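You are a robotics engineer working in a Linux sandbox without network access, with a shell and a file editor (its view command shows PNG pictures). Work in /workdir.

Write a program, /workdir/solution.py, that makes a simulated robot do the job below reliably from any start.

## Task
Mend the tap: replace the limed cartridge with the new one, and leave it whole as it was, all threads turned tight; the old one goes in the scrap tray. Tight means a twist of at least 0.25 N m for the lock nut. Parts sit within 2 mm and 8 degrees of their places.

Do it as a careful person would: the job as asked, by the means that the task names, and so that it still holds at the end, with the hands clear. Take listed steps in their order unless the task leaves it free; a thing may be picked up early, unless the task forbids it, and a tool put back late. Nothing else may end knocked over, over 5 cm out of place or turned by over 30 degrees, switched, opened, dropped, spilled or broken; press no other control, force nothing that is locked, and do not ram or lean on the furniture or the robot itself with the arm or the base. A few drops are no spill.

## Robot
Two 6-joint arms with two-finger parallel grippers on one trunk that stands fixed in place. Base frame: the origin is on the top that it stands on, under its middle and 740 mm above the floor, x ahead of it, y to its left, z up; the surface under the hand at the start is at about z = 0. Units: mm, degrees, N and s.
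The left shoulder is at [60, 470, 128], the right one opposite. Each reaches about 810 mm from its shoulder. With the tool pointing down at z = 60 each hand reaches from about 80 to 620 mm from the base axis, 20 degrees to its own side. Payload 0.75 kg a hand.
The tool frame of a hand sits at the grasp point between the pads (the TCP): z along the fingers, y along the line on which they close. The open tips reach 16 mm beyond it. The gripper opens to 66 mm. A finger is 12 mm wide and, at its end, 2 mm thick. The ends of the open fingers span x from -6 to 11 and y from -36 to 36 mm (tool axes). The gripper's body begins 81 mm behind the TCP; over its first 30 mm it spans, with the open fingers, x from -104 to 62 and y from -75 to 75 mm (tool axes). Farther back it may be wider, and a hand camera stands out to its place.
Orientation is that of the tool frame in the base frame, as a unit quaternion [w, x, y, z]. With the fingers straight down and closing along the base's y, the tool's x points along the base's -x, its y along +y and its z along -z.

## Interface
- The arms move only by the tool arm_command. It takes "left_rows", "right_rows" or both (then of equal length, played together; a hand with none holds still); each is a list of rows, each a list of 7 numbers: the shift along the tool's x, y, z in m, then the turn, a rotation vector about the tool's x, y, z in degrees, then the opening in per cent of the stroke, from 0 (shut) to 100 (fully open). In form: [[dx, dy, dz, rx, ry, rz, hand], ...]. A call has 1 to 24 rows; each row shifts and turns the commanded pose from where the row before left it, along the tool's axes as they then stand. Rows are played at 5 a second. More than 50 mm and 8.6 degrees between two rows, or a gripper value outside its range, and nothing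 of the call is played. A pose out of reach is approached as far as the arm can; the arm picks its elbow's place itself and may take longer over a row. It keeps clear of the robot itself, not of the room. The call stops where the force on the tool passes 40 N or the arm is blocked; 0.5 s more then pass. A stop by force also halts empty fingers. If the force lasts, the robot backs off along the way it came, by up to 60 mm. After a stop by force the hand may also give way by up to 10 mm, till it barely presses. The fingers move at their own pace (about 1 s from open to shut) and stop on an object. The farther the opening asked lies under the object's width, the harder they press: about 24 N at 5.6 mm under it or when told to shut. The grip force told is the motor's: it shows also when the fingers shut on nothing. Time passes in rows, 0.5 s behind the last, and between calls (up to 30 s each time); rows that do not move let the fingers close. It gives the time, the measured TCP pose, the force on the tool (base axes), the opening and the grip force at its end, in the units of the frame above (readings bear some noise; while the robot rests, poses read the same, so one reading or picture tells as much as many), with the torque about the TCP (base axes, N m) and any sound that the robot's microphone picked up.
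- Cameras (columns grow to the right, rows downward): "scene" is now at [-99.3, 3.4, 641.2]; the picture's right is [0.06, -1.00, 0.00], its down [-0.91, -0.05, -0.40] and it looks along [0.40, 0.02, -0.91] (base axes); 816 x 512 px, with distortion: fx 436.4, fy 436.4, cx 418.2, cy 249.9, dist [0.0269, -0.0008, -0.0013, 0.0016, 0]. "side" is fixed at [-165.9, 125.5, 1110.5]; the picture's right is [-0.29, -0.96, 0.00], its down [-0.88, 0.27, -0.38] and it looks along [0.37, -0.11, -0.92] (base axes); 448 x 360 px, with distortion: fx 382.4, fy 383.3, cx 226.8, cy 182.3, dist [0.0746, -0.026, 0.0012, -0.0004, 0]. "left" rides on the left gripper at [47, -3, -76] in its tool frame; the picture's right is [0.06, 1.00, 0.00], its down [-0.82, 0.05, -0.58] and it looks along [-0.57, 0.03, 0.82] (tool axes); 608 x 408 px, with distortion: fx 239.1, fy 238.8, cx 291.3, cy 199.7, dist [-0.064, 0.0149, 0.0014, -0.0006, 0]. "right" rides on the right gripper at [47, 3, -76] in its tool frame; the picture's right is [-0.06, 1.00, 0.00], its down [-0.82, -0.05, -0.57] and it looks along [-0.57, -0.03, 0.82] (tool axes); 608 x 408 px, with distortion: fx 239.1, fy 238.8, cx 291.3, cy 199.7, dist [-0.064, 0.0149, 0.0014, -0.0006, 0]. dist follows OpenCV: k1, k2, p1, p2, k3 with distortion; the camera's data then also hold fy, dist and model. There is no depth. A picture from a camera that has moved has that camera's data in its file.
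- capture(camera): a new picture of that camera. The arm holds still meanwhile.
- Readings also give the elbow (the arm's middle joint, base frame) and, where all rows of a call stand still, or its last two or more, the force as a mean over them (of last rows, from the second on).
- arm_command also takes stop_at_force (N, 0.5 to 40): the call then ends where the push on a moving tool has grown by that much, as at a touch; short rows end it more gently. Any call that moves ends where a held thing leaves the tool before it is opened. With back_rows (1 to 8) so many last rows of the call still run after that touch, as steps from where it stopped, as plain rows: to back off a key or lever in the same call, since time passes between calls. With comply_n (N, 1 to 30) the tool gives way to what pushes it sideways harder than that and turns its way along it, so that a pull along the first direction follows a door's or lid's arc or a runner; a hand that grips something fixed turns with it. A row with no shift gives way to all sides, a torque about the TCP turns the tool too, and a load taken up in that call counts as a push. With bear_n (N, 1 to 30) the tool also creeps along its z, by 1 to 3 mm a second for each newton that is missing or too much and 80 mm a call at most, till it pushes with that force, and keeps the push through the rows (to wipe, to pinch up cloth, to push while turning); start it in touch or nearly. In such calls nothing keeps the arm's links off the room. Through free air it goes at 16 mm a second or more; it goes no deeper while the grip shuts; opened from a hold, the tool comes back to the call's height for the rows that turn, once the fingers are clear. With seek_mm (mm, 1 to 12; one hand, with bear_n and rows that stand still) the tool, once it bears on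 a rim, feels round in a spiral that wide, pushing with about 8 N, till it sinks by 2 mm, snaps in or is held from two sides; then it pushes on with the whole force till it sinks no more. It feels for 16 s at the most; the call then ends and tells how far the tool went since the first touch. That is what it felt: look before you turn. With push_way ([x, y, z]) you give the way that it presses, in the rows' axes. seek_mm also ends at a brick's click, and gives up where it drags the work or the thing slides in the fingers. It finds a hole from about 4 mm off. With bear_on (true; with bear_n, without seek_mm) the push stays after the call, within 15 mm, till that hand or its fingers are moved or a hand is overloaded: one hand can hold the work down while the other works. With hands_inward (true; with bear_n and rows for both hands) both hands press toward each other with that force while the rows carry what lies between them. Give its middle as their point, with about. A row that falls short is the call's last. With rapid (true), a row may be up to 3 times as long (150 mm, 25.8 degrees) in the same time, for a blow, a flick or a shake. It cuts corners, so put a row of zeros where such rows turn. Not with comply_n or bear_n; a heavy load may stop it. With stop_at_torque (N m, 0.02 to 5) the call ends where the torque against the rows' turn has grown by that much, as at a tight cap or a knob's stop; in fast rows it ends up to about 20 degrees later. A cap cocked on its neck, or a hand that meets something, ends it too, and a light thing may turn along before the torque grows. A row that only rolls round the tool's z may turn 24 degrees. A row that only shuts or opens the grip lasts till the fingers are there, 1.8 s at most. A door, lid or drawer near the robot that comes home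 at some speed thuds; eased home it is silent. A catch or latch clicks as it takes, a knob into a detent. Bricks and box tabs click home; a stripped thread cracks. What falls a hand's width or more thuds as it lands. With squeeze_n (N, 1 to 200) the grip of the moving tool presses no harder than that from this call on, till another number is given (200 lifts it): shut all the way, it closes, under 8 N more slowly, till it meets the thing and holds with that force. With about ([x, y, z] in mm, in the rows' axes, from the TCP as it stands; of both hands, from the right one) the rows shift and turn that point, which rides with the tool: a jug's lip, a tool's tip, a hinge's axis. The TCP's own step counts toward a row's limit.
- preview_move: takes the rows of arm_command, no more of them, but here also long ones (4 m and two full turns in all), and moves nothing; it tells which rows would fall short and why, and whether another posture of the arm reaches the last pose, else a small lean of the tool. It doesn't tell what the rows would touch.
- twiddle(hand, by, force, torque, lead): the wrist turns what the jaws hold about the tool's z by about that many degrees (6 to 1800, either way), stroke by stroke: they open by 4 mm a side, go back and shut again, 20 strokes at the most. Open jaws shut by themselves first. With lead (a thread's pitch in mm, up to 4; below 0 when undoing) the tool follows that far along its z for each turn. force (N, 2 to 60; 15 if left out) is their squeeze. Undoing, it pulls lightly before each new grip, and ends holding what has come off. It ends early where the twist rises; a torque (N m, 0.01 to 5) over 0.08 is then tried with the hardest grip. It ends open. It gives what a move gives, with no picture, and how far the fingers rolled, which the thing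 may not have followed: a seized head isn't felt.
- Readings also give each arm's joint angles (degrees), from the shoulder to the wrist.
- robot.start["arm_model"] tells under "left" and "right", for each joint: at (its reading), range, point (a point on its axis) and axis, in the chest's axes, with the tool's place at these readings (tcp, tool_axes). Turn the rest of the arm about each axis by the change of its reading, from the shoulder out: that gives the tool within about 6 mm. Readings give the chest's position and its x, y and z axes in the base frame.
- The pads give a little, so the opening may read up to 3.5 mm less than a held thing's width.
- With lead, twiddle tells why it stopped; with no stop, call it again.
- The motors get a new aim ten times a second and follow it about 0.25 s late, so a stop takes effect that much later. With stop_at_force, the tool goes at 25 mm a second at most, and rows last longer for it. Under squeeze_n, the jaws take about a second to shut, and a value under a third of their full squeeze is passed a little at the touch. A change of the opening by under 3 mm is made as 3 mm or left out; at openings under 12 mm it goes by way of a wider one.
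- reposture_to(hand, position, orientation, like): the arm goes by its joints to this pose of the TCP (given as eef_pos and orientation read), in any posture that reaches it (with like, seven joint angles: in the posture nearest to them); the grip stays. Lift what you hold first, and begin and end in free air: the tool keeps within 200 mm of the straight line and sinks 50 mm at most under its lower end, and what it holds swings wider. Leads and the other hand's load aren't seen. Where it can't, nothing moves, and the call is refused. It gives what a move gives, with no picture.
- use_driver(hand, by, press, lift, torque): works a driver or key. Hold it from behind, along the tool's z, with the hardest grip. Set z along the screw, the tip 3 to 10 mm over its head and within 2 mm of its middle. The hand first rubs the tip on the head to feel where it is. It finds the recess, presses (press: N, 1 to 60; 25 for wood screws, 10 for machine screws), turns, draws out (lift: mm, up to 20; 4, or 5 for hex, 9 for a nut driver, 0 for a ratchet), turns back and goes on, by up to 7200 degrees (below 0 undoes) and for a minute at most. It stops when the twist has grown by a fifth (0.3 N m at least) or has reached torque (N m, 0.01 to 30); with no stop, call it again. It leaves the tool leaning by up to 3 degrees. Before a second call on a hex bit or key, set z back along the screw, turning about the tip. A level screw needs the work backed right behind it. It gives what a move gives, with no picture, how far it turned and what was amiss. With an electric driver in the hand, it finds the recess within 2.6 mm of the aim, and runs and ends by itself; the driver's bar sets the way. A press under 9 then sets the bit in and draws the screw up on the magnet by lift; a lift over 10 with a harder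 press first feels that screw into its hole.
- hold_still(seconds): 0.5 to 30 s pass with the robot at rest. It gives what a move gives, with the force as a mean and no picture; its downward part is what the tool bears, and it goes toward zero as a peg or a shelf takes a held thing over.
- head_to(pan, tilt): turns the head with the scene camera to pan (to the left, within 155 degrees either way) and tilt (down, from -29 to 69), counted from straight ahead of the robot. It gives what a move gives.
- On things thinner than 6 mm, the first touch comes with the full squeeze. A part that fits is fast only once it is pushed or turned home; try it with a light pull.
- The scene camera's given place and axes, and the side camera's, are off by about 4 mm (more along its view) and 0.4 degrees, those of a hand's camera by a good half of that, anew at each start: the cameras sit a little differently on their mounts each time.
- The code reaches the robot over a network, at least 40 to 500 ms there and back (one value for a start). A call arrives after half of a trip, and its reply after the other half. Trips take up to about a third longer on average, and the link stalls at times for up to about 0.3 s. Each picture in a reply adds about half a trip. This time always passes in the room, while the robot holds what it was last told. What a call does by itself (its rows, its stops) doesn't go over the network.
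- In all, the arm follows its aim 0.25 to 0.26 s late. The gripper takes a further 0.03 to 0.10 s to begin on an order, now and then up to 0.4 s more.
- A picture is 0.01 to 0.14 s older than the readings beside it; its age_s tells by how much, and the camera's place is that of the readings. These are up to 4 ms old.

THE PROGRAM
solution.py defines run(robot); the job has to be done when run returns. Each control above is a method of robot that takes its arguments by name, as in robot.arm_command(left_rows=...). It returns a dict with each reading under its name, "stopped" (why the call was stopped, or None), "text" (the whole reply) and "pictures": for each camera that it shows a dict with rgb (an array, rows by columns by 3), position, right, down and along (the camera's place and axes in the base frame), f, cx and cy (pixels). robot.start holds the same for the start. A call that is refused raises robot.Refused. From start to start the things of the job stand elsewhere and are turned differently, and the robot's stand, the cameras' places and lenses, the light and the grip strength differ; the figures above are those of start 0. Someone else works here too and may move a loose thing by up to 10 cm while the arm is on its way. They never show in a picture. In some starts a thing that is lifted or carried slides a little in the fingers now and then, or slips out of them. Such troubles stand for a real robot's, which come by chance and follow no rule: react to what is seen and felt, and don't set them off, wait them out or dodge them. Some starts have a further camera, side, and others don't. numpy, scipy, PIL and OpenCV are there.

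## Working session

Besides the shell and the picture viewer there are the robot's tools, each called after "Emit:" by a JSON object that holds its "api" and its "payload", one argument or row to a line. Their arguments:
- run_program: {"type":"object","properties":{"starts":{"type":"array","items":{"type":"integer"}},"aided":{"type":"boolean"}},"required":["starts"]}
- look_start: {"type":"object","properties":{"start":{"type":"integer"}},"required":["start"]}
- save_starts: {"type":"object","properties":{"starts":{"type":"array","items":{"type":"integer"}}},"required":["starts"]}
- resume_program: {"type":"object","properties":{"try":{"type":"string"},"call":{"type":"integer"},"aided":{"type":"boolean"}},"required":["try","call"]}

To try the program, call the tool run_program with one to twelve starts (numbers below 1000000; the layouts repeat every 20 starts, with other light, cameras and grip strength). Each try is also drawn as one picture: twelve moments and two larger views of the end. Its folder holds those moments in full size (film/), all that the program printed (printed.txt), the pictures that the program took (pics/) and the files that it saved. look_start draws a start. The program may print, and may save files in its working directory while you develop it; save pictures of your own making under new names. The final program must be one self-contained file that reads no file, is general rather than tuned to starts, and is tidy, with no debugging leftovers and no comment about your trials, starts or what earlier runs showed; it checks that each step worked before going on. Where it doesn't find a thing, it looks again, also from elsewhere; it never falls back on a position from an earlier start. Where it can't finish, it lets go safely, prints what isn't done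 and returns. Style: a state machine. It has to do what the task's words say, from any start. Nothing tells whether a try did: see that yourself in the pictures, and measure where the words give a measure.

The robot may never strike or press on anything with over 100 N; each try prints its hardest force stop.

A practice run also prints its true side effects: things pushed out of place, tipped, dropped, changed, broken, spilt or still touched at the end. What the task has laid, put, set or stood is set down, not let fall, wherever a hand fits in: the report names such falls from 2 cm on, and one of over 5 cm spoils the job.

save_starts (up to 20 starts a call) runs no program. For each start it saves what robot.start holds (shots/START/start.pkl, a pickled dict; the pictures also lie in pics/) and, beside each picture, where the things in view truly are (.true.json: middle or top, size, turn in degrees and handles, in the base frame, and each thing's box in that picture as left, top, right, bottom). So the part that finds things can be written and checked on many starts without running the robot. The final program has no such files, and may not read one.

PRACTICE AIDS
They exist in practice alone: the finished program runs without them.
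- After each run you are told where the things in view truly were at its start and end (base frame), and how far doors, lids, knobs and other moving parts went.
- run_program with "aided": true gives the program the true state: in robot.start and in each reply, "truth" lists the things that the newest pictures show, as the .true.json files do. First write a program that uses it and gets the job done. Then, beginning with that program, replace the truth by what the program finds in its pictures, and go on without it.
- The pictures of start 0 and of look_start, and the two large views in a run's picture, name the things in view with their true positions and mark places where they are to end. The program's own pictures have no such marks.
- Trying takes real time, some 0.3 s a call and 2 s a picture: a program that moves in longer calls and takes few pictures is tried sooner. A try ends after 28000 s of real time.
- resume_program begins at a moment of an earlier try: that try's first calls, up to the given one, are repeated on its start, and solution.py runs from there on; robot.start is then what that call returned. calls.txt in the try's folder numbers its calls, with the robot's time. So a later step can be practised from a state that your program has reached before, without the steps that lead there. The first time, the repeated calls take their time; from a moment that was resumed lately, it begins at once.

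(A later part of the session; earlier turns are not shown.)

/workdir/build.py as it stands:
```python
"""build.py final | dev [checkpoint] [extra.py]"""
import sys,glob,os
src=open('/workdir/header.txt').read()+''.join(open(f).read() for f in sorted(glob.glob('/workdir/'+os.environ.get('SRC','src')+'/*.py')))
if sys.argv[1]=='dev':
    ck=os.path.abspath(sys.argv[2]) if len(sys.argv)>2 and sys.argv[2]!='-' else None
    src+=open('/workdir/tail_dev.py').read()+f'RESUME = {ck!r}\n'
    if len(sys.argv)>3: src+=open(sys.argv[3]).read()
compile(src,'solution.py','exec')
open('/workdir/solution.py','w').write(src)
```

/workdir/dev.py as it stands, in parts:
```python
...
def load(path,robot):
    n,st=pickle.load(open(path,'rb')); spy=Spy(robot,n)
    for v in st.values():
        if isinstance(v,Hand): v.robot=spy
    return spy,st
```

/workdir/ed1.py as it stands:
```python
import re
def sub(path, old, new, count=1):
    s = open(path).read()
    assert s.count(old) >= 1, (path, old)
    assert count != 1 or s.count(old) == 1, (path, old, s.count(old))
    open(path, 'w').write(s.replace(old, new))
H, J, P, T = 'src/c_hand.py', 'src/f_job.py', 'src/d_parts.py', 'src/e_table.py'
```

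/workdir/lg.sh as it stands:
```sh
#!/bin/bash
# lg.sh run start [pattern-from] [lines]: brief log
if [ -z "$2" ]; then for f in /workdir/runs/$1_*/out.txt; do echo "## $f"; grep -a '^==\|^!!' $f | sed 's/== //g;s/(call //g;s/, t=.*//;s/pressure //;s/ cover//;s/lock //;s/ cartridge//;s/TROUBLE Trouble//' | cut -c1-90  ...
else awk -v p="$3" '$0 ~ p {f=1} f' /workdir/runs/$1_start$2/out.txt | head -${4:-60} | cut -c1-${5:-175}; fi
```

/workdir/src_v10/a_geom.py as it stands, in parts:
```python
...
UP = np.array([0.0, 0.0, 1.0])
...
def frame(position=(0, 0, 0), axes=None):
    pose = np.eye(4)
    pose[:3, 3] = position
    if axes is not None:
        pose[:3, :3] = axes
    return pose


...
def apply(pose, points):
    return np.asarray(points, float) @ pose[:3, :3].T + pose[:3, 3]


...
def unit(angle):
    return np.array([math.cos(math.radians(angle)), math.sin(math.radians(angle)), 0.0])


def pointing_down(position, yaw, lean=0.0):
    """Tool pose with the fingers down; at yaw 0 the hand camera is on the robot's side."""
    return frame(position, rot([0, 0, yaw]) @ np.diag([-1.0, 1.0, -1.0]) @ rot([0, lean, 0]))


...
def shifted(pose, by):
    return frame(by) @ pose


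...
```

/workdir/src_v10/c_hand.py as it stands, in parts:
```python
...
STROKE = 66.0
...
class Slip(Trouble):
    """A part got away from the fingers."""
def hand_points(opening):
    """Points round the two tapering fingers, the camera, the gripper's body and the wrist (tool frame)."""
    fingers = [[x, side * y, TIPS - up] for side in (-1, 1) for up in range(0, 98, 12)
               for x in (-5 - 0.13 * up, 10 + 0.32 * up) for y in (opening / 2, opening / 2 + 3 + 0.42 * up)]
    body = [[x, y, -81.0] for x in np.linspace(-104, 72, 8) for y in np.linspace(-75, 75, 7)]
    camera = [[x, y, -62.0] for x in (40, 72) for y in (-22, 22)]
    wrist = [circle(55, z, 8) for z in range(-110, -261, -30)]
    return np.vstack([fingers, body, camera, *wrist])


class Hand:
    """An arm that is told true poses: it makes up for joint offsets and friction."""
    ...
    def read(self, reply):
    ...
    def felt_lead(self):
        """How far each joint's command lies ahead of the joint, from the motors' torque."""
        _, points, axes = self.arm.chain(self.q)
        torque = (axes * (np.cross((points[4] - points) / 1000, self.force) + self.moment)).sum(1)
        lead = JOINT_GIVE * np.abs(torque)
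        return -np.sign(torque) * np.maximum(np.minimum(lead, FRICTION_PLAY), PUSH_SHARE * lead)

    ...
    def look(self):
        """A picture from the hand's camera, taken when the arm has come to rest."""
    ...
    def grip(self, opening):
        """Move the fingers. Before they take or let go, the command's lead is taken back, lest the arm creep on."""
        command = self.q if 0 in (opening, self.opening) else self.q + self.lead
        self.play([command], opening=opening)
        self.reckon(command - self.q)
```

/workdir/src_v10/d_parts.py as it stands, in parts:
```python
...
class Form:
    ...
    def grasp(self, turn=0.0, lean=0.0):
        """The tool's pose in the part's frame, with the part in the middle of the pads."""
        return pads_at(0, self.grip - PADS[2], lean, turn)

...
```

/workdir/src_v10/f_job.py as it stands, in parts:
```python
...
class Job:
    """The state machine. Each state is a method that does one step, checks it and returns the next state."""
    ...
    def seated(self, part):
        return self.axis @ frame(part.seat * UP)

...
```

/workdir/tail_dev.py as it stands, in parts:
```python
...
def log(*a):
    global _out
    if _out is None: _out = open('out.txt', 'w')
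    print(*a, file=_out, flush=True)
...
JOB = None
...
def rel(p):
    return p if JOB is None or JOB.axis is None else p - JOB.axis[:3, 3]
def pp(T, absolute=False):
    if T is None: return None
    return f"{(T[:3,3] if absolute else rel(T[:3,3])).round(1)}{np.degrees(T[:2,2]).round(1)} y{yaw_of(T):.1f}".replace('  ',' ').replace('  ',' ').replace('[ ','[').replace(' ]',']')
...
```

```bash
cd /workdir && ./lg.sh 061 419 'DROP new' 140 150 | sed 's/  */ /g;s/{.*//' | grep -v "None $" | cut -c1-140 | tail -75
```

```text
 [300] l1 opening=66 [-28.6 163.4 177.2][1.3 -2.3] y-147.3 F=[ 0 0 -2] Mz=0.08 w=65.7 
 [301] l3 [2.6 194. 181.2][-0. -0.2] y-146.2 F=[-3 2 -2] Mz=0.06 w=65.7 
 [303] LOOK cartridge=[-41.2 164.9 18. ]/123.0/t90
 sight_fallen new cartridge: [-30.9 170.6 -1.1][-0.5 -0.4] y32.5 
 identify tipped 90/0 [-31.2 170.4 -1.1][0. 0.] y32.5
 [304] l1 opening=66 [3. 193.7 181.7][0. -0.3] y-146.3 F=[-2 2 -2] Mz=0.09 w=65.7 
 [305] l14 [-40.3 209.8 183.7][0. -0.] y-77.5 F=[ 2 -2 1] Mz=-0.09 w=65.7 
 [307] LOOK cartridge=[-41.2 164.9 18. ]/123.0/t90
 sight_fallen new cartridge: [-30.1 172.6 2.2][-0.4 -0.2] y33.5 
 identify tipped 90/0 [-30.3 172.4 2.2][0. 0.] y33.5
== fetch new cartridge (call 307, t=536)
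 [308] l1 opening=66 [-40.8 209.8 183.6][0. 0.] y-77.5 F=[ 2 -2 0] Mz=-0.03 w=65.7 
 [309] l12 [-51.9 158.1 182.8][0.2 0.3] y-146.1 F=[-2 4 -2] Mz=0.06 w=65.7 
 [311] LOOK cartridge=[-41.2 164.9 18. ]/123.0/t90
 sight_fallen new cartridge: [-30.4 171.6 1.6][-0.9 -0.6] y32.7 
 [312] l2 [-30.9 170.7 183.1][0.1 0.2] y-147.0 F=[ 0 -3 1] Mz=0.09 w=65.7 
 [313] l8 sforce=12 [-33.2 168.6 74.9][-0.4 -0.2] y-147.8 F=[ 1 -1 2] Mz=0.06 w=65.7 
 [315] LOOK cartridge=[-41.2 164.9 18. ]/123.0/t90
 sight_fallen new cartridge: [-30.3 171.7 1.5][-1.2 -0.8] y33.0 
 [316] l1 opening=52 [-33.3 168.6 73.8][-0.4 -0.3] y-148.1 F=[ 0 -2 2] Mz=0.08 w=51.7 
 [317] l2 sforce=12 [-32.5 171.1 54.8][-0.1 0.3] y-147.1 F=[-1 0 1] Mz=-0.1 w=51.7 
 [319] LOOK cartridge=[-41.2 164.9 18. ]/123.0/t90
 sight_fallen new cartridge: [-30.9 171.4 0.1][-0.2 -0.2] y33.6 
 [320] l3 sforce=12 [-29.9 170.4 35.6][0. 0.1] y-146.5 F=[ 0 -1 1] Mz=-0.1 w=51.7 
 [321] l2 [-32.7 171.2 31.9][-0.6 0.1] y-145.6 F=[0 1 2] Mz=-0.03 w=51.7 
 [322] l2 [-32.3 170.5 28.6][-0.6 0.] y-145.5 F=[0 2 2] Mz=-0.09 w=51.7 
 [323] l1 opening=0 [-32.4 169.7 28.2][-0.5 -0.3] y-145.1 F=[ 2 -2 0] Mz=-0.05 w=33.8 
 [324] l16 [-33.3 171.4 179.1][-0.7 -0.] y-144.8 F=[ 0 0 -3] Mz=-0.06 w=33.8 
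== park new cartridge (call 324, t=567)
 [325] l13 [-128.5 167.3 185.1][0.3 -0.4] y-88.7 F=[ 2 -4 1] Mz=-0.07 w=33.8 
 [326] l13 sforce=12 [-127.2 167.8 36.6][0.3 -0.8] y-88.6 F=[-1 0 2] Mz=0.07 w=33.8 
 [327] l2 [-127.5 167.6 33.3][-0. -0.5] y-88.4 F=[0 0 1] Mz=-0.05 w=33.8 
 [328] l2 [-128. 166.7 31.6][-0.2 -0.7] y-88.4 F=[ 0 -1 1] Mz=0.06 w=33.8 
 [329] l2 [-128.3 167.1 30.1][-0.2 -0.7] y-88.4 F=[ 0 -1 1] Mz=0.05 w=33.8 
 [330] l2 [-128.4 167.3 27.9][-0.2 -0.7] y-88.4 F=[ 0 -1 6] Mz=0.03 w=33.8 
 [331] l2 [-128.3 167. 27.7][-0.2 -0.9] y-88.3 F=[-1 2 14] Mz=0.05 w=33.8 
 [332] l1 opening=52 [-129. 167.1 28.1][-0.4 -0.9] y-88.2 F=[-1 2 -1] Mz=0.03 w=51.7 
 [333] l16 [-130.4 167. 181.1][-0.3 -0.9] y-88.0 F=[ 0 0 -3] Mz=0.0 w=51.7 
!! TROUBLE Trouble the new cartridge has yet to be stood up
== recover new cartridge (call 333, t=595)
 [334] l1 opening=65.7 [-130.9 166.8 182.1][-0.5 -0.9] y-88.0 F=[-1 0 -3] Mz=0.04 w=65.7 
== search_table new cartridge (call 334, t=597)
 [335] l1 opening=66 [-130.9 166.7 182.4][-0.4 -1.] y-88.0 F=[ 0 1 -3] Mz=0.0 w=65.7 
 [336] l3 [-126.7 208.6 184.2][-0. -0.2] y-90.2 F=[ 1 -4 1] Mz=0.07 w=65.7 
 [338] LOOK cartridge=[-124.2 153.9 17. ]/-180.0/t90
 sight_fallen new cartridge: [-127.2 168.1 -2.6][0. -0.3] y90.4 
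 identify tipped 90/0 [-127.2 168. -2.6][0. 0.] y90.4
 [339] l1 opening=66 [-126.8 209.3 183.9][-0. -0.1] y-90.2 F=[ 0 -4 1] Mz=0.08 w=65.7 
 [340] l15 [-166.1 181.5 179.8][0.2 0.5] y-20.7 F=[ 0 4 -2] Mz=-0.08 w=65.7 
 [342] LOOK cartridge=[-124.2 153.9 17. ]/-180.0/t90
 sight_fallen new cartridge: [-126.3 168.9 -2.8][0. -0.3] y90.0 
 identify tipped 90/0 [-126.3 168.8 -2.8][0. 0.] y90.0
== fetch new cartridge (call 342, t=609)
 [343] l1 opening=66 [-166. 181. 180.4][0.2 0.4] y-20.7 F=[ 0 4 -2] Mz=-0.08 w=65.7 
 [344] l14 [-127. 144. 181.9][-0.1 0.3] y-89.7 F=[-2 4 -2] Mz=0.1 w=65.7 
 [346] LOOK cartridge=[-124.2 153.9 17. ]/-180.0/t90
 sight_fallen new cartridge: [-128. 168.7 -3.5][0. -0.4] y90.5 
 [347] l7 [-128.6 159.1 181.1][-0.1 36.6] y-89.8 F=[-2 6 -1] Mz=-0.06 w=65.7 
 [348] l8 sforce=12 [-127.3 159.7 67.2][-0.2 36.9] y-89.6 F=[ 0 -2 3] Mz=-0.05 w=65.7 
 [350] LOOK cartridge=[-124.2 153.9 17. ]/-180.0/t90
 sight_fallen new cartridge: [-126.8 168.7 -0.4][0. 1.6] y89.4 
 [351] l1 opening=52 [-127.4 160.2 66.6][-0.3 36.9] y-89.4 F=[ 1 -1 2] Mz=-0.05 w=51.7 
 [352] l2 sforce=12 [-127.8 162.1 54.6][0.3 36.7] y-90.4 F=[ 0 4 12] Mz=0.04 w=51.7 
 [354] LOOK cartridge=[-124.2 153.9 17. ]/-180.0/t90
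 sight_fallen new cartridge: [-126.9 169. -0.1][0. 0.8] y89.1 
 [355] l4 sforce=12 [-126.2 162.9 53.5][0.6 36.3] y-90.8 F=[0 3 0] Mz=-0.04 w=51.7 STOP row 2 (left hand): the force on the tool changed by 
 [356] l4 sforce=15 [-126.3 162.6 52.8][0.7 36.2] y-90.8 F=[ 0 2 -1] Mz=-0.01 w=51.7 STOP row 3 (left hand): the force on the tool changed b
 [357] l3 sforce=19 [-126.2 162. 51.5][0.8 35.9] y-90.9 F=[-1 0 0] Mz=0.01 w=51.7 STOP row 3 (left hand): the force on the tool changed by a
!! TROUBLE Trouble something is in the way to the new cartridge
== recover new cartridge (call 357, t=636)
 [358] l1 opening=65.7 [-126.1 162.3 51.8][0.8 35.9] y-90.9 F=[-1 2 -1] Mz=-0.01 w=65.7 
 [359] l14 [-126.8 161.7 181.6][0.8 36.2] y-90.8 F=[ 0 -1 -3] Mz=0.08 w=65.7 
== search_table new cartridge (call 359, t=640)
 [360] l1 opening=66 [-126.7 161.1 182.2][0.8 36.1] y-90.8 F=[-1 1 -2] Mz=0.04 w=65.7 
 [361] l7 [-124.8 210.5 183.6][-0.2 -0.4] y-90.9 F=[ 1 -5 2] Mz=-0.01 w=65.7 
```

```bash
cd /workdir && ./lg.sh 061 406 'search_table limed cartridge .call 243' 100 150 | sed 's/  */ /g;s/{.*//' | grep -v "None $" | cut -c1-125 | sed -n 8,62p; ls runs/061_start419/film | head -20; cat show.py | head -30
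```

```text
 [250] LOOK limed cartridge=[ -25.8 -235.2 18. ]/11.0/t90
 sight_fallen limed cartridge: [-27. -218. 0.5][0. -0.2] y98.4 
 identify tipped 90/0 [-27. -218.1 0.5][0. 0.] y98.4
 [251] l1 opening=66 [-31.7 -178.1 172.9][1.7 -9.1] y-80.3 F=[ 2 -10 1] Mz=0.07 w=66.0 
 [252] l4 [-31.8 -177.1 180.4][1.8 -10.4] y-80.3 F=[ 3 -13 3] Mz=0.04 w=66.0 
 [253] l14 [-68.3 -211.3 188.2][2. -18.4] y-11.4 F=[ 0 4 -1] Mz=-0.01 w=66.0 
 [255] LOOK limed cartridge=[ -25.8 -235.2 18. ]/11.0/t90
 identify None
 [256] l1 opening=66 [-68.6 -211.6 188.][2. -18.4] y-11.5 F=[ 1 3 -1] Mz=-0.04 w=66.0 
 [257] l24 [5.1 -199. 181.7][3.7 -17.2] y-143.3 F=[-3 10 -4] Mz=0.09 w=66.0 
 [258] l2 [8.2 -199.7 181.4][3.9 -17.1] y-149.4 F=[ 0 -4 3] Mz=0.05 w=66.0 
 [260] LOOK limed cartridge=[ -25.8 -235.2 18. ]/11.0/t90
 identify None
 [261] l1 opening=66 [8.2 -199. 181.1][3.9 -16.9] y-149.5 F=[-3 10 -2] Mz=0.04 w=66.0 
 [262] l15 [-2.3 -249.4 181.1][5.7 -28.1] y126.5 F=[-2 11 -2] Mz=0.07 w=66.0 
 [264] LOOK limed cartridge=[ -25.8 -235.2 18. ]/11.0/t90
 sight_fallen limed cartridge: [-26.8 -217.2 3.1][-0.1 0.4] y98.6 
 identify tipped 90/0 [-26.8 -217. 3.1][0. 0.] y98.6
== fetch limed cartridge (call 264, t=498)
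 [265] l1 opening=66 [-2.4 -251.4 171.2][5.6 -27.9] y126.5 F=[ 2 -9 2] Mz=0.06 w=66.0 
 [266] l3 [-3.4 -250. 182.4][5.7 -29.5] y125.6 F=[ 3 -14 3] Mz=0.03 w=66.0 
 [267] l24 [-0. -227.4 194.5][5.2 -25.3] y-86.5 F=[-2 7 -3] Mz=-0.04 w=66.0 
 [268] l17 [0.3 -214.1 189.][4.7 -21.8] y8.2 F=[ 2 -7 2] Mz=-0.06 w=66.0 
 [270] LOOK limed cartridge=[ -25.8 -235.2 18. ]/11.0/t90
 sight_fallen limed cartridge: [-26.9 -216.8 1.6][0.1 -0.5] y99.4 
 [271] l16 [-27.5 -215.6 181.1][3.4 -19.1] y-80.6 F=[-1 6 -2] Mz=0.07 w=66.0 
 [272] l8 sforce=12 [-27.8 -216.8 151.5][3. -17.2] y-81.0 F=[ 2 -11 2] Mz=-0.01 w=66.0 STOP row 3 (left hand): the force on t
 [273] l6 sforce=15 [-29.2 -213.8 78.5][1.9 -11.6] y-80.7 F=[-1 7 0] Mz=-0.02 w=66.0 
 [275] LOOK limed cartridge=[ -25.8 -235.2 18. ]/11.0/t90
 sight_fallen limed cartridge: [-26.6 -217.3 -0.][-0.1 0.6] y99.3 
 [276] l1 opening=52 [-29.3 -214.1 77.4][1.7 -11.4] y-80.7 F=[-3 12 -2] Mz=0.02 w=52.0 
 [277] l2 sforce=12 [-28.2 -218.8 53.1][1.8 -11.9] y-80.9 F=[-1 -3 2] Mz=0.03 w=52.0 
 [279] LOOK limed cartridge=[ -25.8 -235.2 18. ]/11.0/t90
 sight_fallen limed cartridge: [-26.3 -219.5 -0.7][0. -0.] y99.6 
 [280] l3 sforce=12 [-26.4 -218. 30.4][1.7 -11.2] y-80.6 F=[ 0 -3 2] Mz=-0.01 w=52.0 
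 [281] l2 [-26.2 -218.6 30.][1.7 -11.4] y-80.5 F=[0 0 1] Mz=-0.06 w=52.0 
 [282] l2 [-26.4 -216.8 23.4][1.6 -11.] y-80.5 F=[ 1 -8 5] Mz=-0.08 w=52.0 
 [283] l1 opening=0 [-28.1 -217.7 23.3][1.7 -11.2] y-80.5 F=[ 2 -6 1] Mz=0.02 w=37.3 
!! TROUBLE Trouble the fingers missed the limed cartridge
== recover limed cartridge (call 283, t=541)
 [284] l1 opening=51.3 [-25.5 -216.6 23.3][2. -10.9] y-80.4 F=[0 3 0] Mz=-0.05 w=51.4 
 [285] l17 [-26.3 -215.8 179.][3.5 -19.9] y-80.1 F=[-2 10 -2] Mz=0.06 w=51.4 
== search_table limed cartridge (call 285, t=546)
 [286] l1 opening=66 [-25.8 -216.1 179.4][3.6 -20.] y-80.1 F=[-1 2 -1] Mz=-0.06 w=66.0 
 [287] l11 [-72.5 -260.1 184.3][2.6 -28.5] y-136.2 F=[-1 4 0] Mz=0.04 w=66.0 
 [289] LOOK limed cartridge=[ -23.8 -236.2 18. ]/10.0/t90
 find_tray [-103.4 -285.7 0.][0. 0.] y-78.0
 something_in False 
 [290] l1 opening=66 [-72.8 -260.3 184.5][2.6 -28.6] y-136.2 F=[-1 4 1] Mz=0.07 w=66.0 
 [291] l11 [-31.5 -180.8 174.3][1.9 -11.7] y-80.3 F=[ 2 -14 4] Mz=-0.05 w=66.0 
 [293] LOOK limed cartridge=[ -23.8 -236.2 18. ]/10.0/t90
 sight_fallen limed cartridge: [-24.7 -218. 0.4][0. -0.2] y99.3 
 identify tipped 90/0 [-24.7 -218.1 0.4][0. 0.] y99.3
 [294] l1 opening=66 [-31.3 -180.6 174.9][2. -11.7] y-80.3 F=[ 3 -10 2] Mz=-0.05 w=66.0 
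 [295] l14 [-64. -212.4 178.2][2. -17.3] y-11.1 F=[ 2 -9 3] Mz=-0.05 w=66.0 
00_0s.png
01_36s.png
02_75s.png
03_103s.png
04_152s.png
05_220s.png
06_303s.png
07_428s.png
08_560s.png
09_660s.png
10_775s.png
11_870s.png
import cv2,numpy as np,sys
fs=[a.split(':') for a in sys.argv[1:]]
ims=[cv2.imread(f'runs/{r}_start{s}/snap_{int(n):03d}.png')[:300,76:532] for r,s,n in fs]
for im,f in zip(ims,fs): im[:]=(255*(im/255)**.8); cv2.putText(im,':'.join(f),(3,14),0,.5,(0,255,255),1)
ims+=[0*ims[0]]*(-len(ims)%3)
cv2.imwrite('v/m.png',np.vstack([np.hstack(ims[i:i+3]) for i in range(0,len(ims),3)]))
```

```bash
cd /workdir && python3 show.py 061:406:275 061:406:279 061:406:293 061:419:350 061:419:354 061:408:90 && python3 -c "
import cv2,numpy as np
a=cv2.imread('v/m.png');b=[cv2.imread(f) for f in ('runs/061_start419/film/09_660s.png','runs/061_start408/film/11_1497s.png')]
b=[cv2.resize(x,(684,int(x.shape[0]*684/x.shape[1]))) for x in b]
cv2.imwrite('v/m.png',np.vstack([a,np.hstack(b)]))"
```

```text
[ WARN:0@0.054] global loadsave.cpp:275 findDecoder imread_('runs/061_start408/snap_090.png'): can't open/read file: check file path/integrity
Traceback (most recent call last):
  File "/workdir/show.py", line 3, in <module>
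    ims=[cv2.imread(f'runs/{r}_start{s}/snap_{int(n):03d}.png')[:300,76:532] for r,s,n in fs]
         ~~~~~~~~~~~~~~~~~~~~~~~~~~~~~~~~~~~~~~~~~~~~~~~~~~~~~~^^^^^^^^^^^^^
TypeError: 'NoneType' object is not subscriptable
```

View /workdir/v/m.png

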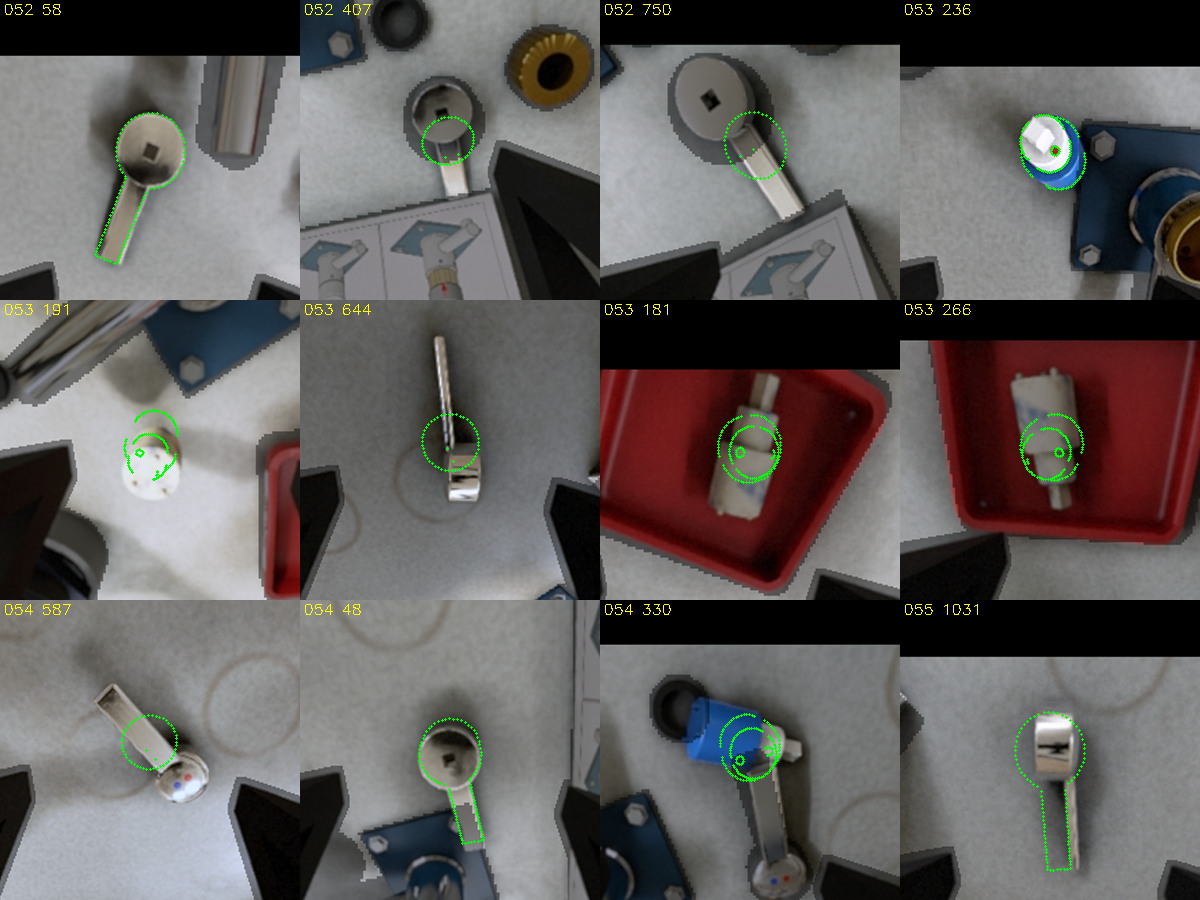

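```bash
cd /workdir && ls runs/061_start408/snap_*png | sed -n 14,24p | xargs -n1 basename | tr '\n' ' '; n=$(ls runs/061_start408/snap_*png | sed -n 17p | sed 's/.*snap_//;s/.png//'); python3 show.py 061:406:275 061:406:279 061:406:293 061:419:350 061:419:354 061:408:$n && python3 -c "
import cv2,numpy as np
a=cv2.imread('v/m.png');b=[cv2.imread(f) for f in ('runs/061_start419/film/09_660s.png','runs/061_start408/film/11_1497s.png')]
b=[cv2.resize(x,(684,int(x.shape[0]*684/x.shape[1]))) for x in b]
cv2.imwrite('v/m.png',np.vstack([a,np.hstack(b)]))"
```

```text
snap_072.png snap_079.png snap_083.png snap_087.png snap_091.png snap_095.png snap_099.png snap_103.png snap_107.png snap_111.png snap_115.png 
```

View /workdir/v/m.png

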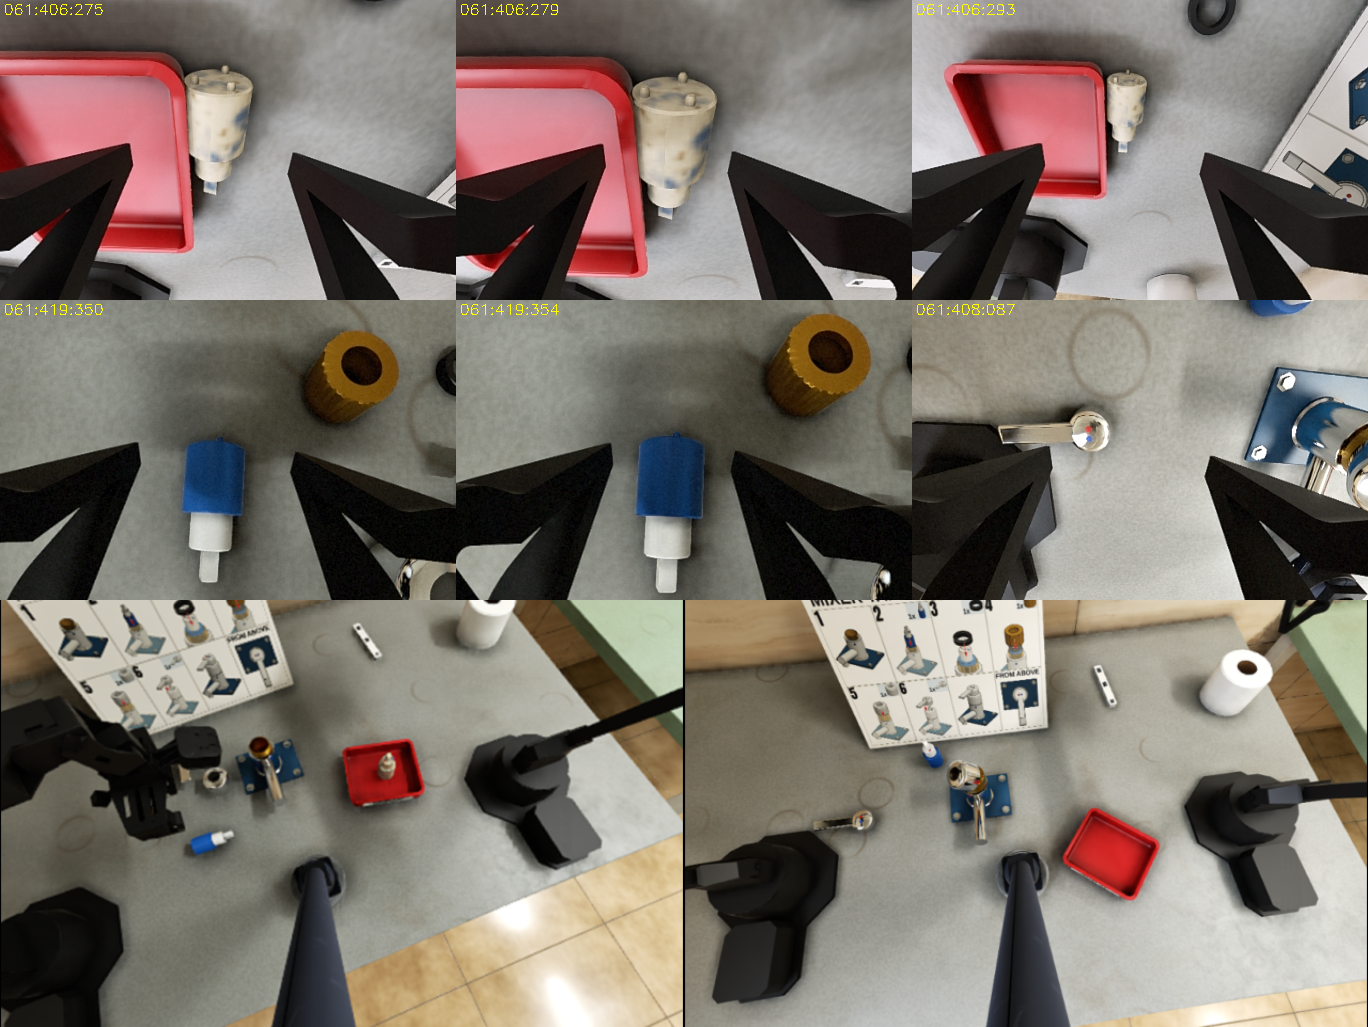

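```bash
cd /workdir && cat > t62.py <<'E'
import pickle,glob
exec(open('header.txt').read()+''.join(open(f).read() for f in sorted(glob.glob('src/*.py'))))
np.set_printoptions(suppress=True,precision=1,linewidth=200)
s=pickle.load(open('runs/061_start419/snap_354.pkl','rb'))
T=shifted(s['tool'],-s['axis'][:3,3])
for p in ([-104,0,-81],[-104,0,-111],[-104,75,-81],[-104,-75,-81],[62,75,-81],[62,-75,-81],[72,22,-62],[72,-22,-62],[72,75,-81],[62,75,-111],[47,0,-76],[100,0,-81]): print(p,apply(T,p))
print([ (t['name'],np.array(t.get('centre',t.get('top')))-s['axis'][:3,3].round()) for t in s['truth']])
E
python3 t62.py; ./lg.sh 061 402 'DROP new' 400 150 | sed 's/  */ /g;s/{.*//' | grep -a "LOOK\|identify\|new_things\|==\|!!" | cut -c1-100 | awk '{printf "%s |", $0} /identify|new_things|==|!!/{print ""}' | head -70
```

```text
[-104, 0, -81] [-128.5   30.4   50. ]
[-104, 0, -111] [-128.7   11.2   73. ]
[-104, 75, -81] [-53.5  29.9  50.1]
[-104, -75, -81] [-203.5   30.9   49.9]
[62, 75, -81] [-52.8 157.3 156.4]
[62, -75, -81] [-202.8  158.4  156.2]
[72, 22, -62] [-105.6  177.6  148.1]
[72, -22, -62] [-149.6  177.9  148.1]
[72, 75, -81] [-52.7 165.  162.8]
[62, 75, -111] [-52.9 138.1 179.4]
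[47, 0, -76] [-127.8  149.6  142.9]
[100, 0, -81] [-127.6  187.1  180.6]
[('cartridge', array([-124.,  154.,   17.])), ('pressure ring', array([ 55., 268.,   5.])), ('dome cover', array([  3., 116.,  19.])), ('tap lever', array([ 73., 174.,  17.])), ('lock nut', array([-41., 244.,  15.])), ('limed cartridge', array([-104., -229.,   44.])), ('scrap tray', array([-107., -219.,    4.])), ('toilet roll', array([ 187., -616.,   49.])), ('scrap tray', array([-107., -219.,   15.])), ('airer arm', array([ 267., -336.,    6.])), ('leaflet', array([290., 100., 133.]))]
!! DROP new cartridge [-1.2 0.7 184.7][0. -0.5] y-179.0 |
!! TROUBLE Slip dropped ('new cartridge', 'tap') at [ -1. 1. 185.] |
== after_slip new cartridge (call 264, t=475) |
== search_tap new cartridge (call 267, t=479) |
 [271] LOOK cartridge=[-21.2 1.3 125. ]/-102.0/t0 |== search_table new cartridge (call 271, t=483) |
 [275] LOOK cartridge=[-21.2 1.3 125. ]/-102.0/t0 | identify None |
 [279] LOOK cartridge=[-21.2 1.3 125. ]/-102.0/t0 | identify None |
 new_things [[120, 35], [-2, 273], [-134, 233], [-34, 189], [38, 195], [-38, 105]] |
 [285] LOOK cartridge=[-21.2 1.3 125. ]/-102.0/t0 | identify None |
 [289] LOOK cartridge=[-21.2 1.3 125. ]/-102.0/t0 | identify None |
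 [294] LOOK cartridge=[-21.2 1.3 125. ]/-102.0/t0 | identify None |
 [298] LOOK cartridge=[-21.2 1.3 125. ]/-102.0/t0 | identify None |
 [302] LOOK cartridge=[-21.2 1.3 125. ]/-102.0/t0 | identify None |
 [306] LOOK cartridge=[-21.2 1.3 125. ]/-102.0/t0 | identify None |
 [310] LOOK cartridge=[-21.2 1.3 125. ]/-102.0/t0 | identify None |
 [314] LOOK cartridge=[-21.2 1.3 125. ]/-102.0/t0 | identify None |
 [318] LOOK cartridge=[-21.2 1.3 125. ]/-102.0/t0 | identify None |
 [322] LOOK cartridge=[-21.2 1.3 125. ]/-102.0/t0 | identify None |
 [326] LOOK cartridge=[-21.2 1.3 125. ]/-102.0/t0 | identify None |
 [330] LOOK cartridge=[-21.2 1.3 125. ]/-102.0/t0 | identify None |
 [334] LOOK cartridge=[-21.2 1.3 125. ]/-102.0/t0 | identify None |
 [338] LOOK cartridge=[-21.2 1.3 125. ]/-102.0/t0 | identify None |
 [342] LOOK cartridge=[-21.2 1.3 125. ]/-102.0/t0 | identify None |
 [346] LOOK cartridge=[-21.2 1.3 125. ]/-102.0/t0 | identify None |
 [350] LOOK cartridge=[-21.2 1.3 125. ]/-102.0/t0 | identify None |
 [354] LOOK cartridge=[-21.2 1.3 125. ]/-102.0/t0 | identify None |
 [358] LOOK cartridge=[-21.2 1.3 125. ]/-102.0/t0 | identify None |
 [362] LOOK cartridge=[-21.2 1.3 125. ]/-102.0/t0 | identify None |
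 [367] LOOK cartridge=[-21.2 1.3 125. ]/-102.0/t0 | identify None |
 [371] LOOK cartridge=[-21.2 1.3 125. ]/-102.0/t0 | identify None |
!! TROUBLE Trouble the new cartridge is not to be found |
== recover new cartridge (call 373, t=435) |
== search_table new cartridge (call 374, t=669) |
 [378] LOOK cartridge=[-21.2 1.3 125. ]/-102.0/t0 | identify None |
 [383] LOOK cartridge=[-21.2 1.3 125. ]/-102.0/t0 | identify None |
 new_things [[120, 35], [0, 273], [-136, 231], [-34, 189], [-38, 103], [80, 135]] |
 [389] LOOK cartridge=[-21.2 1.3 125. ]/-102.0/t0 | identify None |
 [394] LOOK cartridge=[-21.2 1.3 125. ]/-102.0/t0 | identify None |
 [401] LOOK cartridge=[-282.2 99.3 18. ]/-172.0/t90 | identify None |
 [405] LOOK cartridge=[-288.2 99.3 18. ]/-172.0/t90 | identify None |
 [410] LOOK cartridge=[-288.2 99.3 18. ]/-172.0/t90 | identify None |
 [414] LOOK cartridge=[-288.2 99.3 18. ]/-172.0/t90 | identify None |
 [419] LOOK cartridge=[-288.2 99.3 18. ]/-172.0/t90 | identify None |
 [423] LOOK cartridge=[-288.2 99.3 18. ]/-172.0/t90 | identify None |
 [427] LOOK cartridge=[-288.2 99.3 18. ]/-172.0/t90 | identify None |
 [431] LOOK cartridge=[-288.2 99.3 18. ]/-172.0/t90 | identify None |
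 [435] LOOK cartridge=[-288.2 99.3 18. ]/-172.0/t90 | identify None |
 [439] LOOK cartridge=[-288.2 99.3 18. ]/-172.0/t90 | identify None |
 [443] LOOK cartridge=[-288.2 99.3 18. ]/-172.0/t90 | identify None |
 [448] LOOK cartridge=[-288.2 99.3 18. ]/-172.0/t90 | identify None |
!! TROUBLE Trouble the new cartridge is not to be found |
== recover new cartridge (call 450, t=667) |
== search_table new cartridge (call 451, t=861) |
 [456] LOOK cartridge=[-288.2 99.3 18. ]/-172.0/t90 | identify None |
 [460] LOOK cartridge=[-288.2 99.3 18. ]/-172.0/t90 | identify None |
 new_things [[-286, 105], [-2, 273], [-134, 233], [-34, 189], [72, 131], [-36, 105]] |
 [467] LOOK cartridge=[-288.2 99.3 18. ]/-172.0/t90 | identify tipped 90/0 [-287. 117.3 0.][0. 0.] y97.9 |
 [471] LOOK cartridge=[-288.2 99.3 18. ]/-172.0/t90 | identify tipped 90/0 [-287.4 116.8 -0.7][0. 0.] y97.8 |
== fetch new cartridge (call 471, t=904) |
 [475] LOOK cartridge=[-288.2 99.3 18. ]/-172.0/t90 | [479] LOOK cartridge=[-288.2 99.3 18. ]/-172.0/t90 | [483] LOOK cartridge=[-288.2 99.3 18. ]/-172.0/t90 |== park new cartridge (call 489, t=936) |
!! TROUBLE Trouble the new cartridge has yet to be stood up |
== recover new cartridge (call 498, t=972) |
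== search_table new cartridge (call 499, t=973) |
 [503] LOOK cartridge=[-262.2 114.3 17. ]/60.0/t90 | identify tipped 90/0 [-244.4 108.5 -1.7][0. 0.] y-28.6 |
 [507] LOOK cartridge=[-262.2 114.3 17. ]/60.0/t90 | identify tipped 90/0 [-245.7 107. -5.1][0. 0.] y-28.8 |
== fetch new cartridge (call 507, t=985) |
 [511] LOOK cartridge=[-262.2 114.3 17. ]/60.0/t90 | [515] LOOK cartridge=[-262.2 114.3 17. ]/60.0/t90 | [519] LOOK cartridge=[-262.2 114.3 17. ]/60.0/t90 |== turn_over new cartridge (call 524, t=1015) |
 [544] LOOK cartridge=[-248.2 104.3 40. ]/50.0/t0 | identify tipped 0/0 [-245. 106.5 -1.][0. 0.] y141.5 |
 [548] LOOK cartridge=[-248.2 104.3 40. ]/50.0/t0 | identify tipped 0/0 [-244.3 106.4 -0.][0. 0.] y140.6 |
== fetch new cartridge (call 548, t=1055) |
```

```bash
cd /workdir && grep -a -A3 "^  \[271\] LOOK" runs/061_start402/out.txt | cut -c1-140; python3 - <<'E'
from ed1 import *
sub(H, "    body = [[x, y, -81.0] for x in np.linspace(-104, 72, 8) for y in np.linspace(-75, 75, 7)]\n",
       "    body = [[x, y, z] for x in np.linspace(-104, 72, 8) for y in np.linspace(-75, 75, 7) for z in (-81, -111)]\n")
E
cat > x_tap.py <<'E'
# practice only: drop experiment over the tap; records what each drop leaves, and recovers as the program would
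import random
TAP = dict(rng=None, done=set())
_travel = Hand.travel
def travel(h, goal):
    if TAP['rng'] is None and JOB.axis is not None: TAP['rng'] = random.Random(int(JOB.axis[0, 3] * 1000))
    key = JOB.plan and h.load is not None and (h.load.name, JOB.plan[0][1])
    if key and key not in TAP['done'] and h is JOB.worker and not h.load.tipped and (ONLY is None or h.load.name in ONLY):
        TAP['done'].add(key); rng = TAP['rng']
        off = rng.uniform(*RANGE) * unit(rng.uniform(0, 360))
        _travel(h, shifted(JOB.seated(h.load) @ h.load.grasp(), off))
        w = 100 * min(66, h.width + 5) / 66
        h.read(h.robot.arm_command(**{f'{h.side}_rows': [[0] * 6 + [w]] * 4}))
        h.lead = h.felt_lead(); log('!! DROP', h.load.name, pp(h.pose))
        raise Slip(f'dropped {key} at {rel(h.position).round()}')
    return _travel(h, goal)
Hand.travel = travel
_search_tap = Job.search_tap
def search_tap(job):
    h = job.hand; h.grip(STROKE)
    for yaw, back in ((180, 0), (180, 40), (90, 40), (-90, 40)):
        h.travel(job.table.tap @ pointing_down(197 * UP, yaw) @ frame([back, 0, 0])); h.look()
    return _search_tap(job)
Job.search_tap = search_tap
ONLY, RANGE = {'dome cover', 'lock nut', 'pressure ring'}, (6, 22)
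RETRIES = 4
E
python3 build.py dev - x_tap.py
```

```text
  [271] LOOK cartridge=[-21.2   1.3 125. ]/-102.0/t0
      sight_dots new cartridge: None
      sight_cartridge new cartridge: [-16.7 6.2 85.][-0.2 0.] y-10.9 
== search_table new cartridge (call 271, t=483)
```

Emit:
{"api": "run_program", "payload": {
  "starts": [420,421,423,427,433,437],
  "aided": true
}}

```text
start 420: the program ran to its end; ended at 216 s after 117 calls; force stops 0; side effects: none; picture: runs/062_start420/film.png
truly, at the start (base frame, mm): cartridge middle [274.0, 257.0, 40.0], turned 58.0 degrees; dome cover middle [238.0, 170.0, 95.0], turned -90.0 degrees; tap lever middle [204.0, 170.0, 132.0], turned -90.0 degrees; scrap tray top [226.0, -127.0, 4.0], turned -107.0 degrees; toilet roll middle [418.0, -450.0, 49.0], turned -11.0 degrees; leaflet middle [485.0, 219.0, 133.0], turned -103.0 degrees
truly, at the end (base frame, mm): cartridge middle [274.0, 257.0, 40.0], turned 58.0 degrees; dome cover middle [108.0, 280.0, 19.0], turned -161.0 degrees; tap lever middle [184.0, 38.0, 17.0], turned -89.0 degrees; lock nut middle [238.0, 170.0, 93.0], turned -90.0 degrees; limed cartridge middle [238.0, 170.0, 93.0], turned -90.0 degrees; scrap tray top [226.0, -127.0, 4.0], turned -107.0 degrees; toilet roll middle [418.0, -450.0, 49.0], turned -11.0 degrees; leaflet middle [485.0, 219.0, 133.0], turned -103.0 degrees
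The lever is on the table.
Setback: dropped ('dome cover', 'table') at [-11.  14. 182.].
Setback: the fingers missed the dome cover.
Setback: the fingers missed the dome cover.
Setback: the fingers missed the dome cover.
Setback: the fingers missed the dome cover.
Not done: dome cover to the table, lock nut to the table, pressure ring to the table, limed cartridge to the tray, new cartridge to the tap, pressure ring to the tap, lock nut to the tap, dome cover to the tap, lever to the tap.

start 421: the program ran to its end; ended at 1242 s after 660 calls; force stops 1, the hardest at 58 N; side effects: none; picture: runs/062_start421/film.png
truly, at the start (base frame, mm): cartridge middle [276.0, 255.0, 40.0], turned -128.0 degrees; dome cover middle [238.0, 120.0, 95.0], turned -90.0 degrees; tap lever middle [204.0, 120.0, 132.0], turned -90.0 degrees; scrap tray top [247.0, -105.0, 4.0], turned -116.0 degrees; toilet roll middle [418.0, -500.0, 49.0], turned -11.0 degrees; leaflet middle [469.0, 132.0, 133.0], turned -85.0 degrees; airer arm middle [498.0, -220.0, 6.0], turned 6.0 degrees
truly, at the end (base frame, mm): cartridge middle [238.0, 120.0, 93.0], turned -91.0 degrees; pressure ring middle [421.0, 468.0, 5.0], turned -49.0 degrees; dome cover middle [136.0, 214.0, 19.0], turned -89.0 degrees; tap lever middle [130.0, -73.0, 17.0], turned 101.0 degrees; lock nut middle [58.0, 181.0, 15.0], turned 139.0 degrees; limed cartridge middle [252.0, -105.0, 44.0], turned -83.0 degrees; scrap tray top [247.0, -105.0, 4.0], turned -116.0 degrees; toilet roll middle [418.0, -500.0, 49.0], turned -11.0 degrees; airer arm middle [498.0, -220.0, 6.0], turned 6.0 degrees; leaflet middle [469.0, 132.0, 133.0], turned -85.0 degrees
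Setback: the lever slipped.
The lever is on the table.
Setback: dropped ('dome cover', 'table') at [-13.   3. 184.].
Setback: the fingers missed the dome cover.
The dome cover is on the table.
Setback: dropped ('lock nut', 'table') at [ -5.  -7. 185.].
Setback: the lock nut does not come off.
The lock nut is on the table.
Setback: dropped ('pressure ring', 'table') at [ -6.   6. 183.].
Setback: the fingers missed the pressure ring.
Setback: the fingers missed the pressure ring.
The pressure ring is on the table.
The limed cartridge is in the tray.
Setback: the new cartridge has to be taken anew.
The new cartridge is on the tap.
Setback: dropped ('pressure ring', 'tap') at [  3.  11. 180.].
Setback: the fingers missed the pressure ring.
Setback: the fingers missed the pressure ring.
Setback: the fingers missed the pressure ring.
Setback: the fingers missed the pressure ring.
Not done: pressure ring to the tap, lock nut to the tap, dome cover to the tap, lever to the tap.

start 423: the program ran to its end; ended at 410 s after 227 calls; force stops 0; side effects: none; picture: runs/062_start423/film.png
truly, at the start (base frame, mm): cartridge middle [199.0, 155.0, 40.0], turned 49.0 degrees; dome cover middle [338.0, 120.0, 95.0], turned -90.0 degrees; tap lever middle [304.0, 120.0, 132.0], turned -90.0 degrees; scrap tray top [249.0, -147.0, 4.0], turned -61.0 degrees; toilet roll middle [518.0, -500.0, 49.0], turned -11.0 degrees; leaflet middle [564.0, 68.0, 133.0], turned -98.0 degrees
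truly, at the end (base frame, mm): cartridge middle [199.0, 155.0, 40.0], turned 49.0 degrees; pressure ring middle [338.0, 120.0, 100.0], turned -91.0 degrees; dome cover middle [308.0, 366.0, 19.0], turned -92.0 degrees; tap lever middle [327.0, 265.0, 17.0], turned -90.0 degrees; lock nut middle [400.0, -62.0, 24.0], turned 143.0 degrees; limed cartridge middle [338.0, 120.0, 93.0], turned -91.0 degrees; scrap tray top [249.0, -147.0, 4.0], turned -61.0 degrees; toilet roll middle [518.0, -500.0, 49.0], turned -11.0 degrees
The lever is on the table.
Setback: dropped ('dome cover', 'table') at [ 18.   2. 185.].
The dome cover is on the table.
Setback: dropped ('lock nut', 'table') at [ -7. -19. 185.].
Setback: the fingers missed the lock nut.
Setback: the fingers missed the lock nut.
Setback: the fingers missed the lock nut.
Setback: the fingers missed the lock nut.
Not done: lock nut to the table, pressure ring to the table, limed cartridge to the tray, new cartridge to the tap, pressure ring to the tap, lock nut to the tap, dome cover to the tap, lever to the tap.

start 427: the program ran to its end; ended at 202 s after 116 calls; force stops 0; side effects: none; picture: runs/062_start427/film.png
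truly, at the start (base frame, mm): cartridge middle [195.0, 272.0, 40.0], turned -146.0 degrees; dome cover middle [288.0, 120.0, 95.0], turned -90.0 degrees; tap lever middle [254.0, 120.0, 132.0], turned -90.0 degrees; scrap tray top [219.0, -97.0, 4.0], turned -109.0 degrees; toilet roll middle [468.0, -500.0, 49.0], turned -11.0 degrees; leaflet middle [523.0, 124.0, 133.0], turned -98.0 degrees
truly, at the end (base frame, mm): cartridge middle [195.0, 272.0, 40.0], turned -146.0 degrees; dome cover middle [423.0, 259.0, 27.0], turned -3.0 degrees; tap lever middle [340.0, 268.0, 17.0], turned -91.0 degrees; lock nut middle [288.0, 120.0, 93.0], turned -90.0 degrees; limed cartridge middle [288.0, 120.0, 93.0], turned -90.0 degrees; scrap tray top [219.0, -97.0, 4.0], turned -109.0 degrees; toilet roll middle [468.0, -500.0, 49.0], turned -11.0 degrees
The lever is on the table.
Setback: dropped ('dome cover', 'table') at [  8.  12. 185.].
Setback: the fingers missed the dome cover.
Setback: the fingers missed the dome cover.
Setback: the fingers missed the dome cover.
Setback: the fingers missed the dome cover.
Not done: dome cover to the table, lock nut to the table, pressure ring to the table, limed cartridge to the tray, new cartridge to the tap, pressure ring to the tap, lock nut to the tap, dome cover to the tap, lever to the tap.

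start 433: the program ran to its end; ended at 255 s after 149 calls; force stops 0; side effects: none; picture: runs/062_start433/film.png
truly, at the start (base frame, mm): cartridge middle [221.0, 274.0, 40.0], turned -34.0 degrees; dome cover middle [338.0, 120.0, 95.0], turned -90.0 degrees; tap lever middle [304.0, 120.0, 132.0], turned -90.0 degrees; scrap tray top [172.0, -59.0, 4.0], turned -84.0 degrees; toilet roll middle [518.0, -500.0, 49.0], turned -11.0 degrees
truly, at the end (base frame, mm): cartridge middle [224.0, 355.0, 18.0], turned -17.0 degrees; dome cover middle [392.0, 291.0, 27.0], turned -108.0 degrees; tap lever middle [313.0, 226.0, 12.0], turned -63.0 degrees; lock nut middle [338.0, 120.0, 93.0], turned -90.0 degrees; limed cartridge middle [338.0, 120.0, 93.0], turned -90.0 degrees; scrap tray top [172.0, -59.0, 4.0], turned -84.0 degrees; toilet roll middle [518.0, -500.0, 49.0], turned -11.0 degrees
Setback: the lever slipped.
The lever is on the table.
Setback: dropped ('dome cover', 'table') at [ -7.  15. 182.].
Setback: the fingers missed the dome cover.
Setback: the fingers missed the dome cover.
Setback: the fingers missed the dome cover.
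Setback: the fingers missed the dome cover.
Not done: dome cover to the table, lock nut to the table, pressure ring to the table, limed cartridge to the tray, new cartridge to the tap, pressure ring to the tap, lock nut to the tap, dome cover to the tap, lever to the tap.

start 437: the program ran to its end; ended at 439 s after 235 calls; force stops 0; side effects: mx cartridge is still touched; picture: runs/062_start437/film.png
truly, at the start (base frame, mm): cartridge middle [207.0, 380.0, 40.0], turned -162.0 degrees; dome cover middle [288.0, 170.0, 95.0], turned -90.0 degrees; tap lever middle [254.0, 170.0, 132.0], turned -90.0 degrees; scrap tray top [194.0, -15.0, 4.0], turned -96.0 degrees; toilet roll middle [468.0, -450.0, 49.0], turned -11.0 degrees; leaflet middle [500.0, 221.0, 133.0], turned -93.0 degrees
truly, at the end (base frame, mm): cartridge middle [185.0, 410.0, 39.0], turned -163.0 degrees; pressure ring middle [288.0, 170.0, 100.0], turned -87.0 degrees; dome cover middle [112.0, 208.0, 19.0], turned -94.0 degrees; tap lever middle [261.0, 317.0, 11.0], turned -127.0 degrees; lock nut middle [213.0, 361.0, 21.0], turned 176.0 degrees; limed cartridge middle [288.0, 170.0, 93.0], turned -90.0 degrees; scrap tray top [194.0, -15.0, 4.0], turned -96.0 degrees; toilet roll middle [468.0, -450.0, 49.0], turned -11.0 degrees; leaflet middle [500.0, 221.0, 133.0], turned -93.0 degrees
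The lever is on the table.
Setback: dropped ('dome cover', 'table') at [  5. -12. 185.].
Setback: the fingers ran into the dome cover.
The dome cover is on the table.
Setback: dropped ('lock nut', 'table') at [-18.   7. 185.].
Setback: the fingers missed the lock nut.
Setback: the fingers missed the lock nut.
Setback: the fingers missed the lock nut.
Setback: the fingers missed the lock nut.
Not done: lock nut to the table, pressure ring to the table, limed cartridge to the tray, new cartridge to the tap, pressure ring to the tap, lock nut to the tap, dome cover to the tap, lever to the tap.
```

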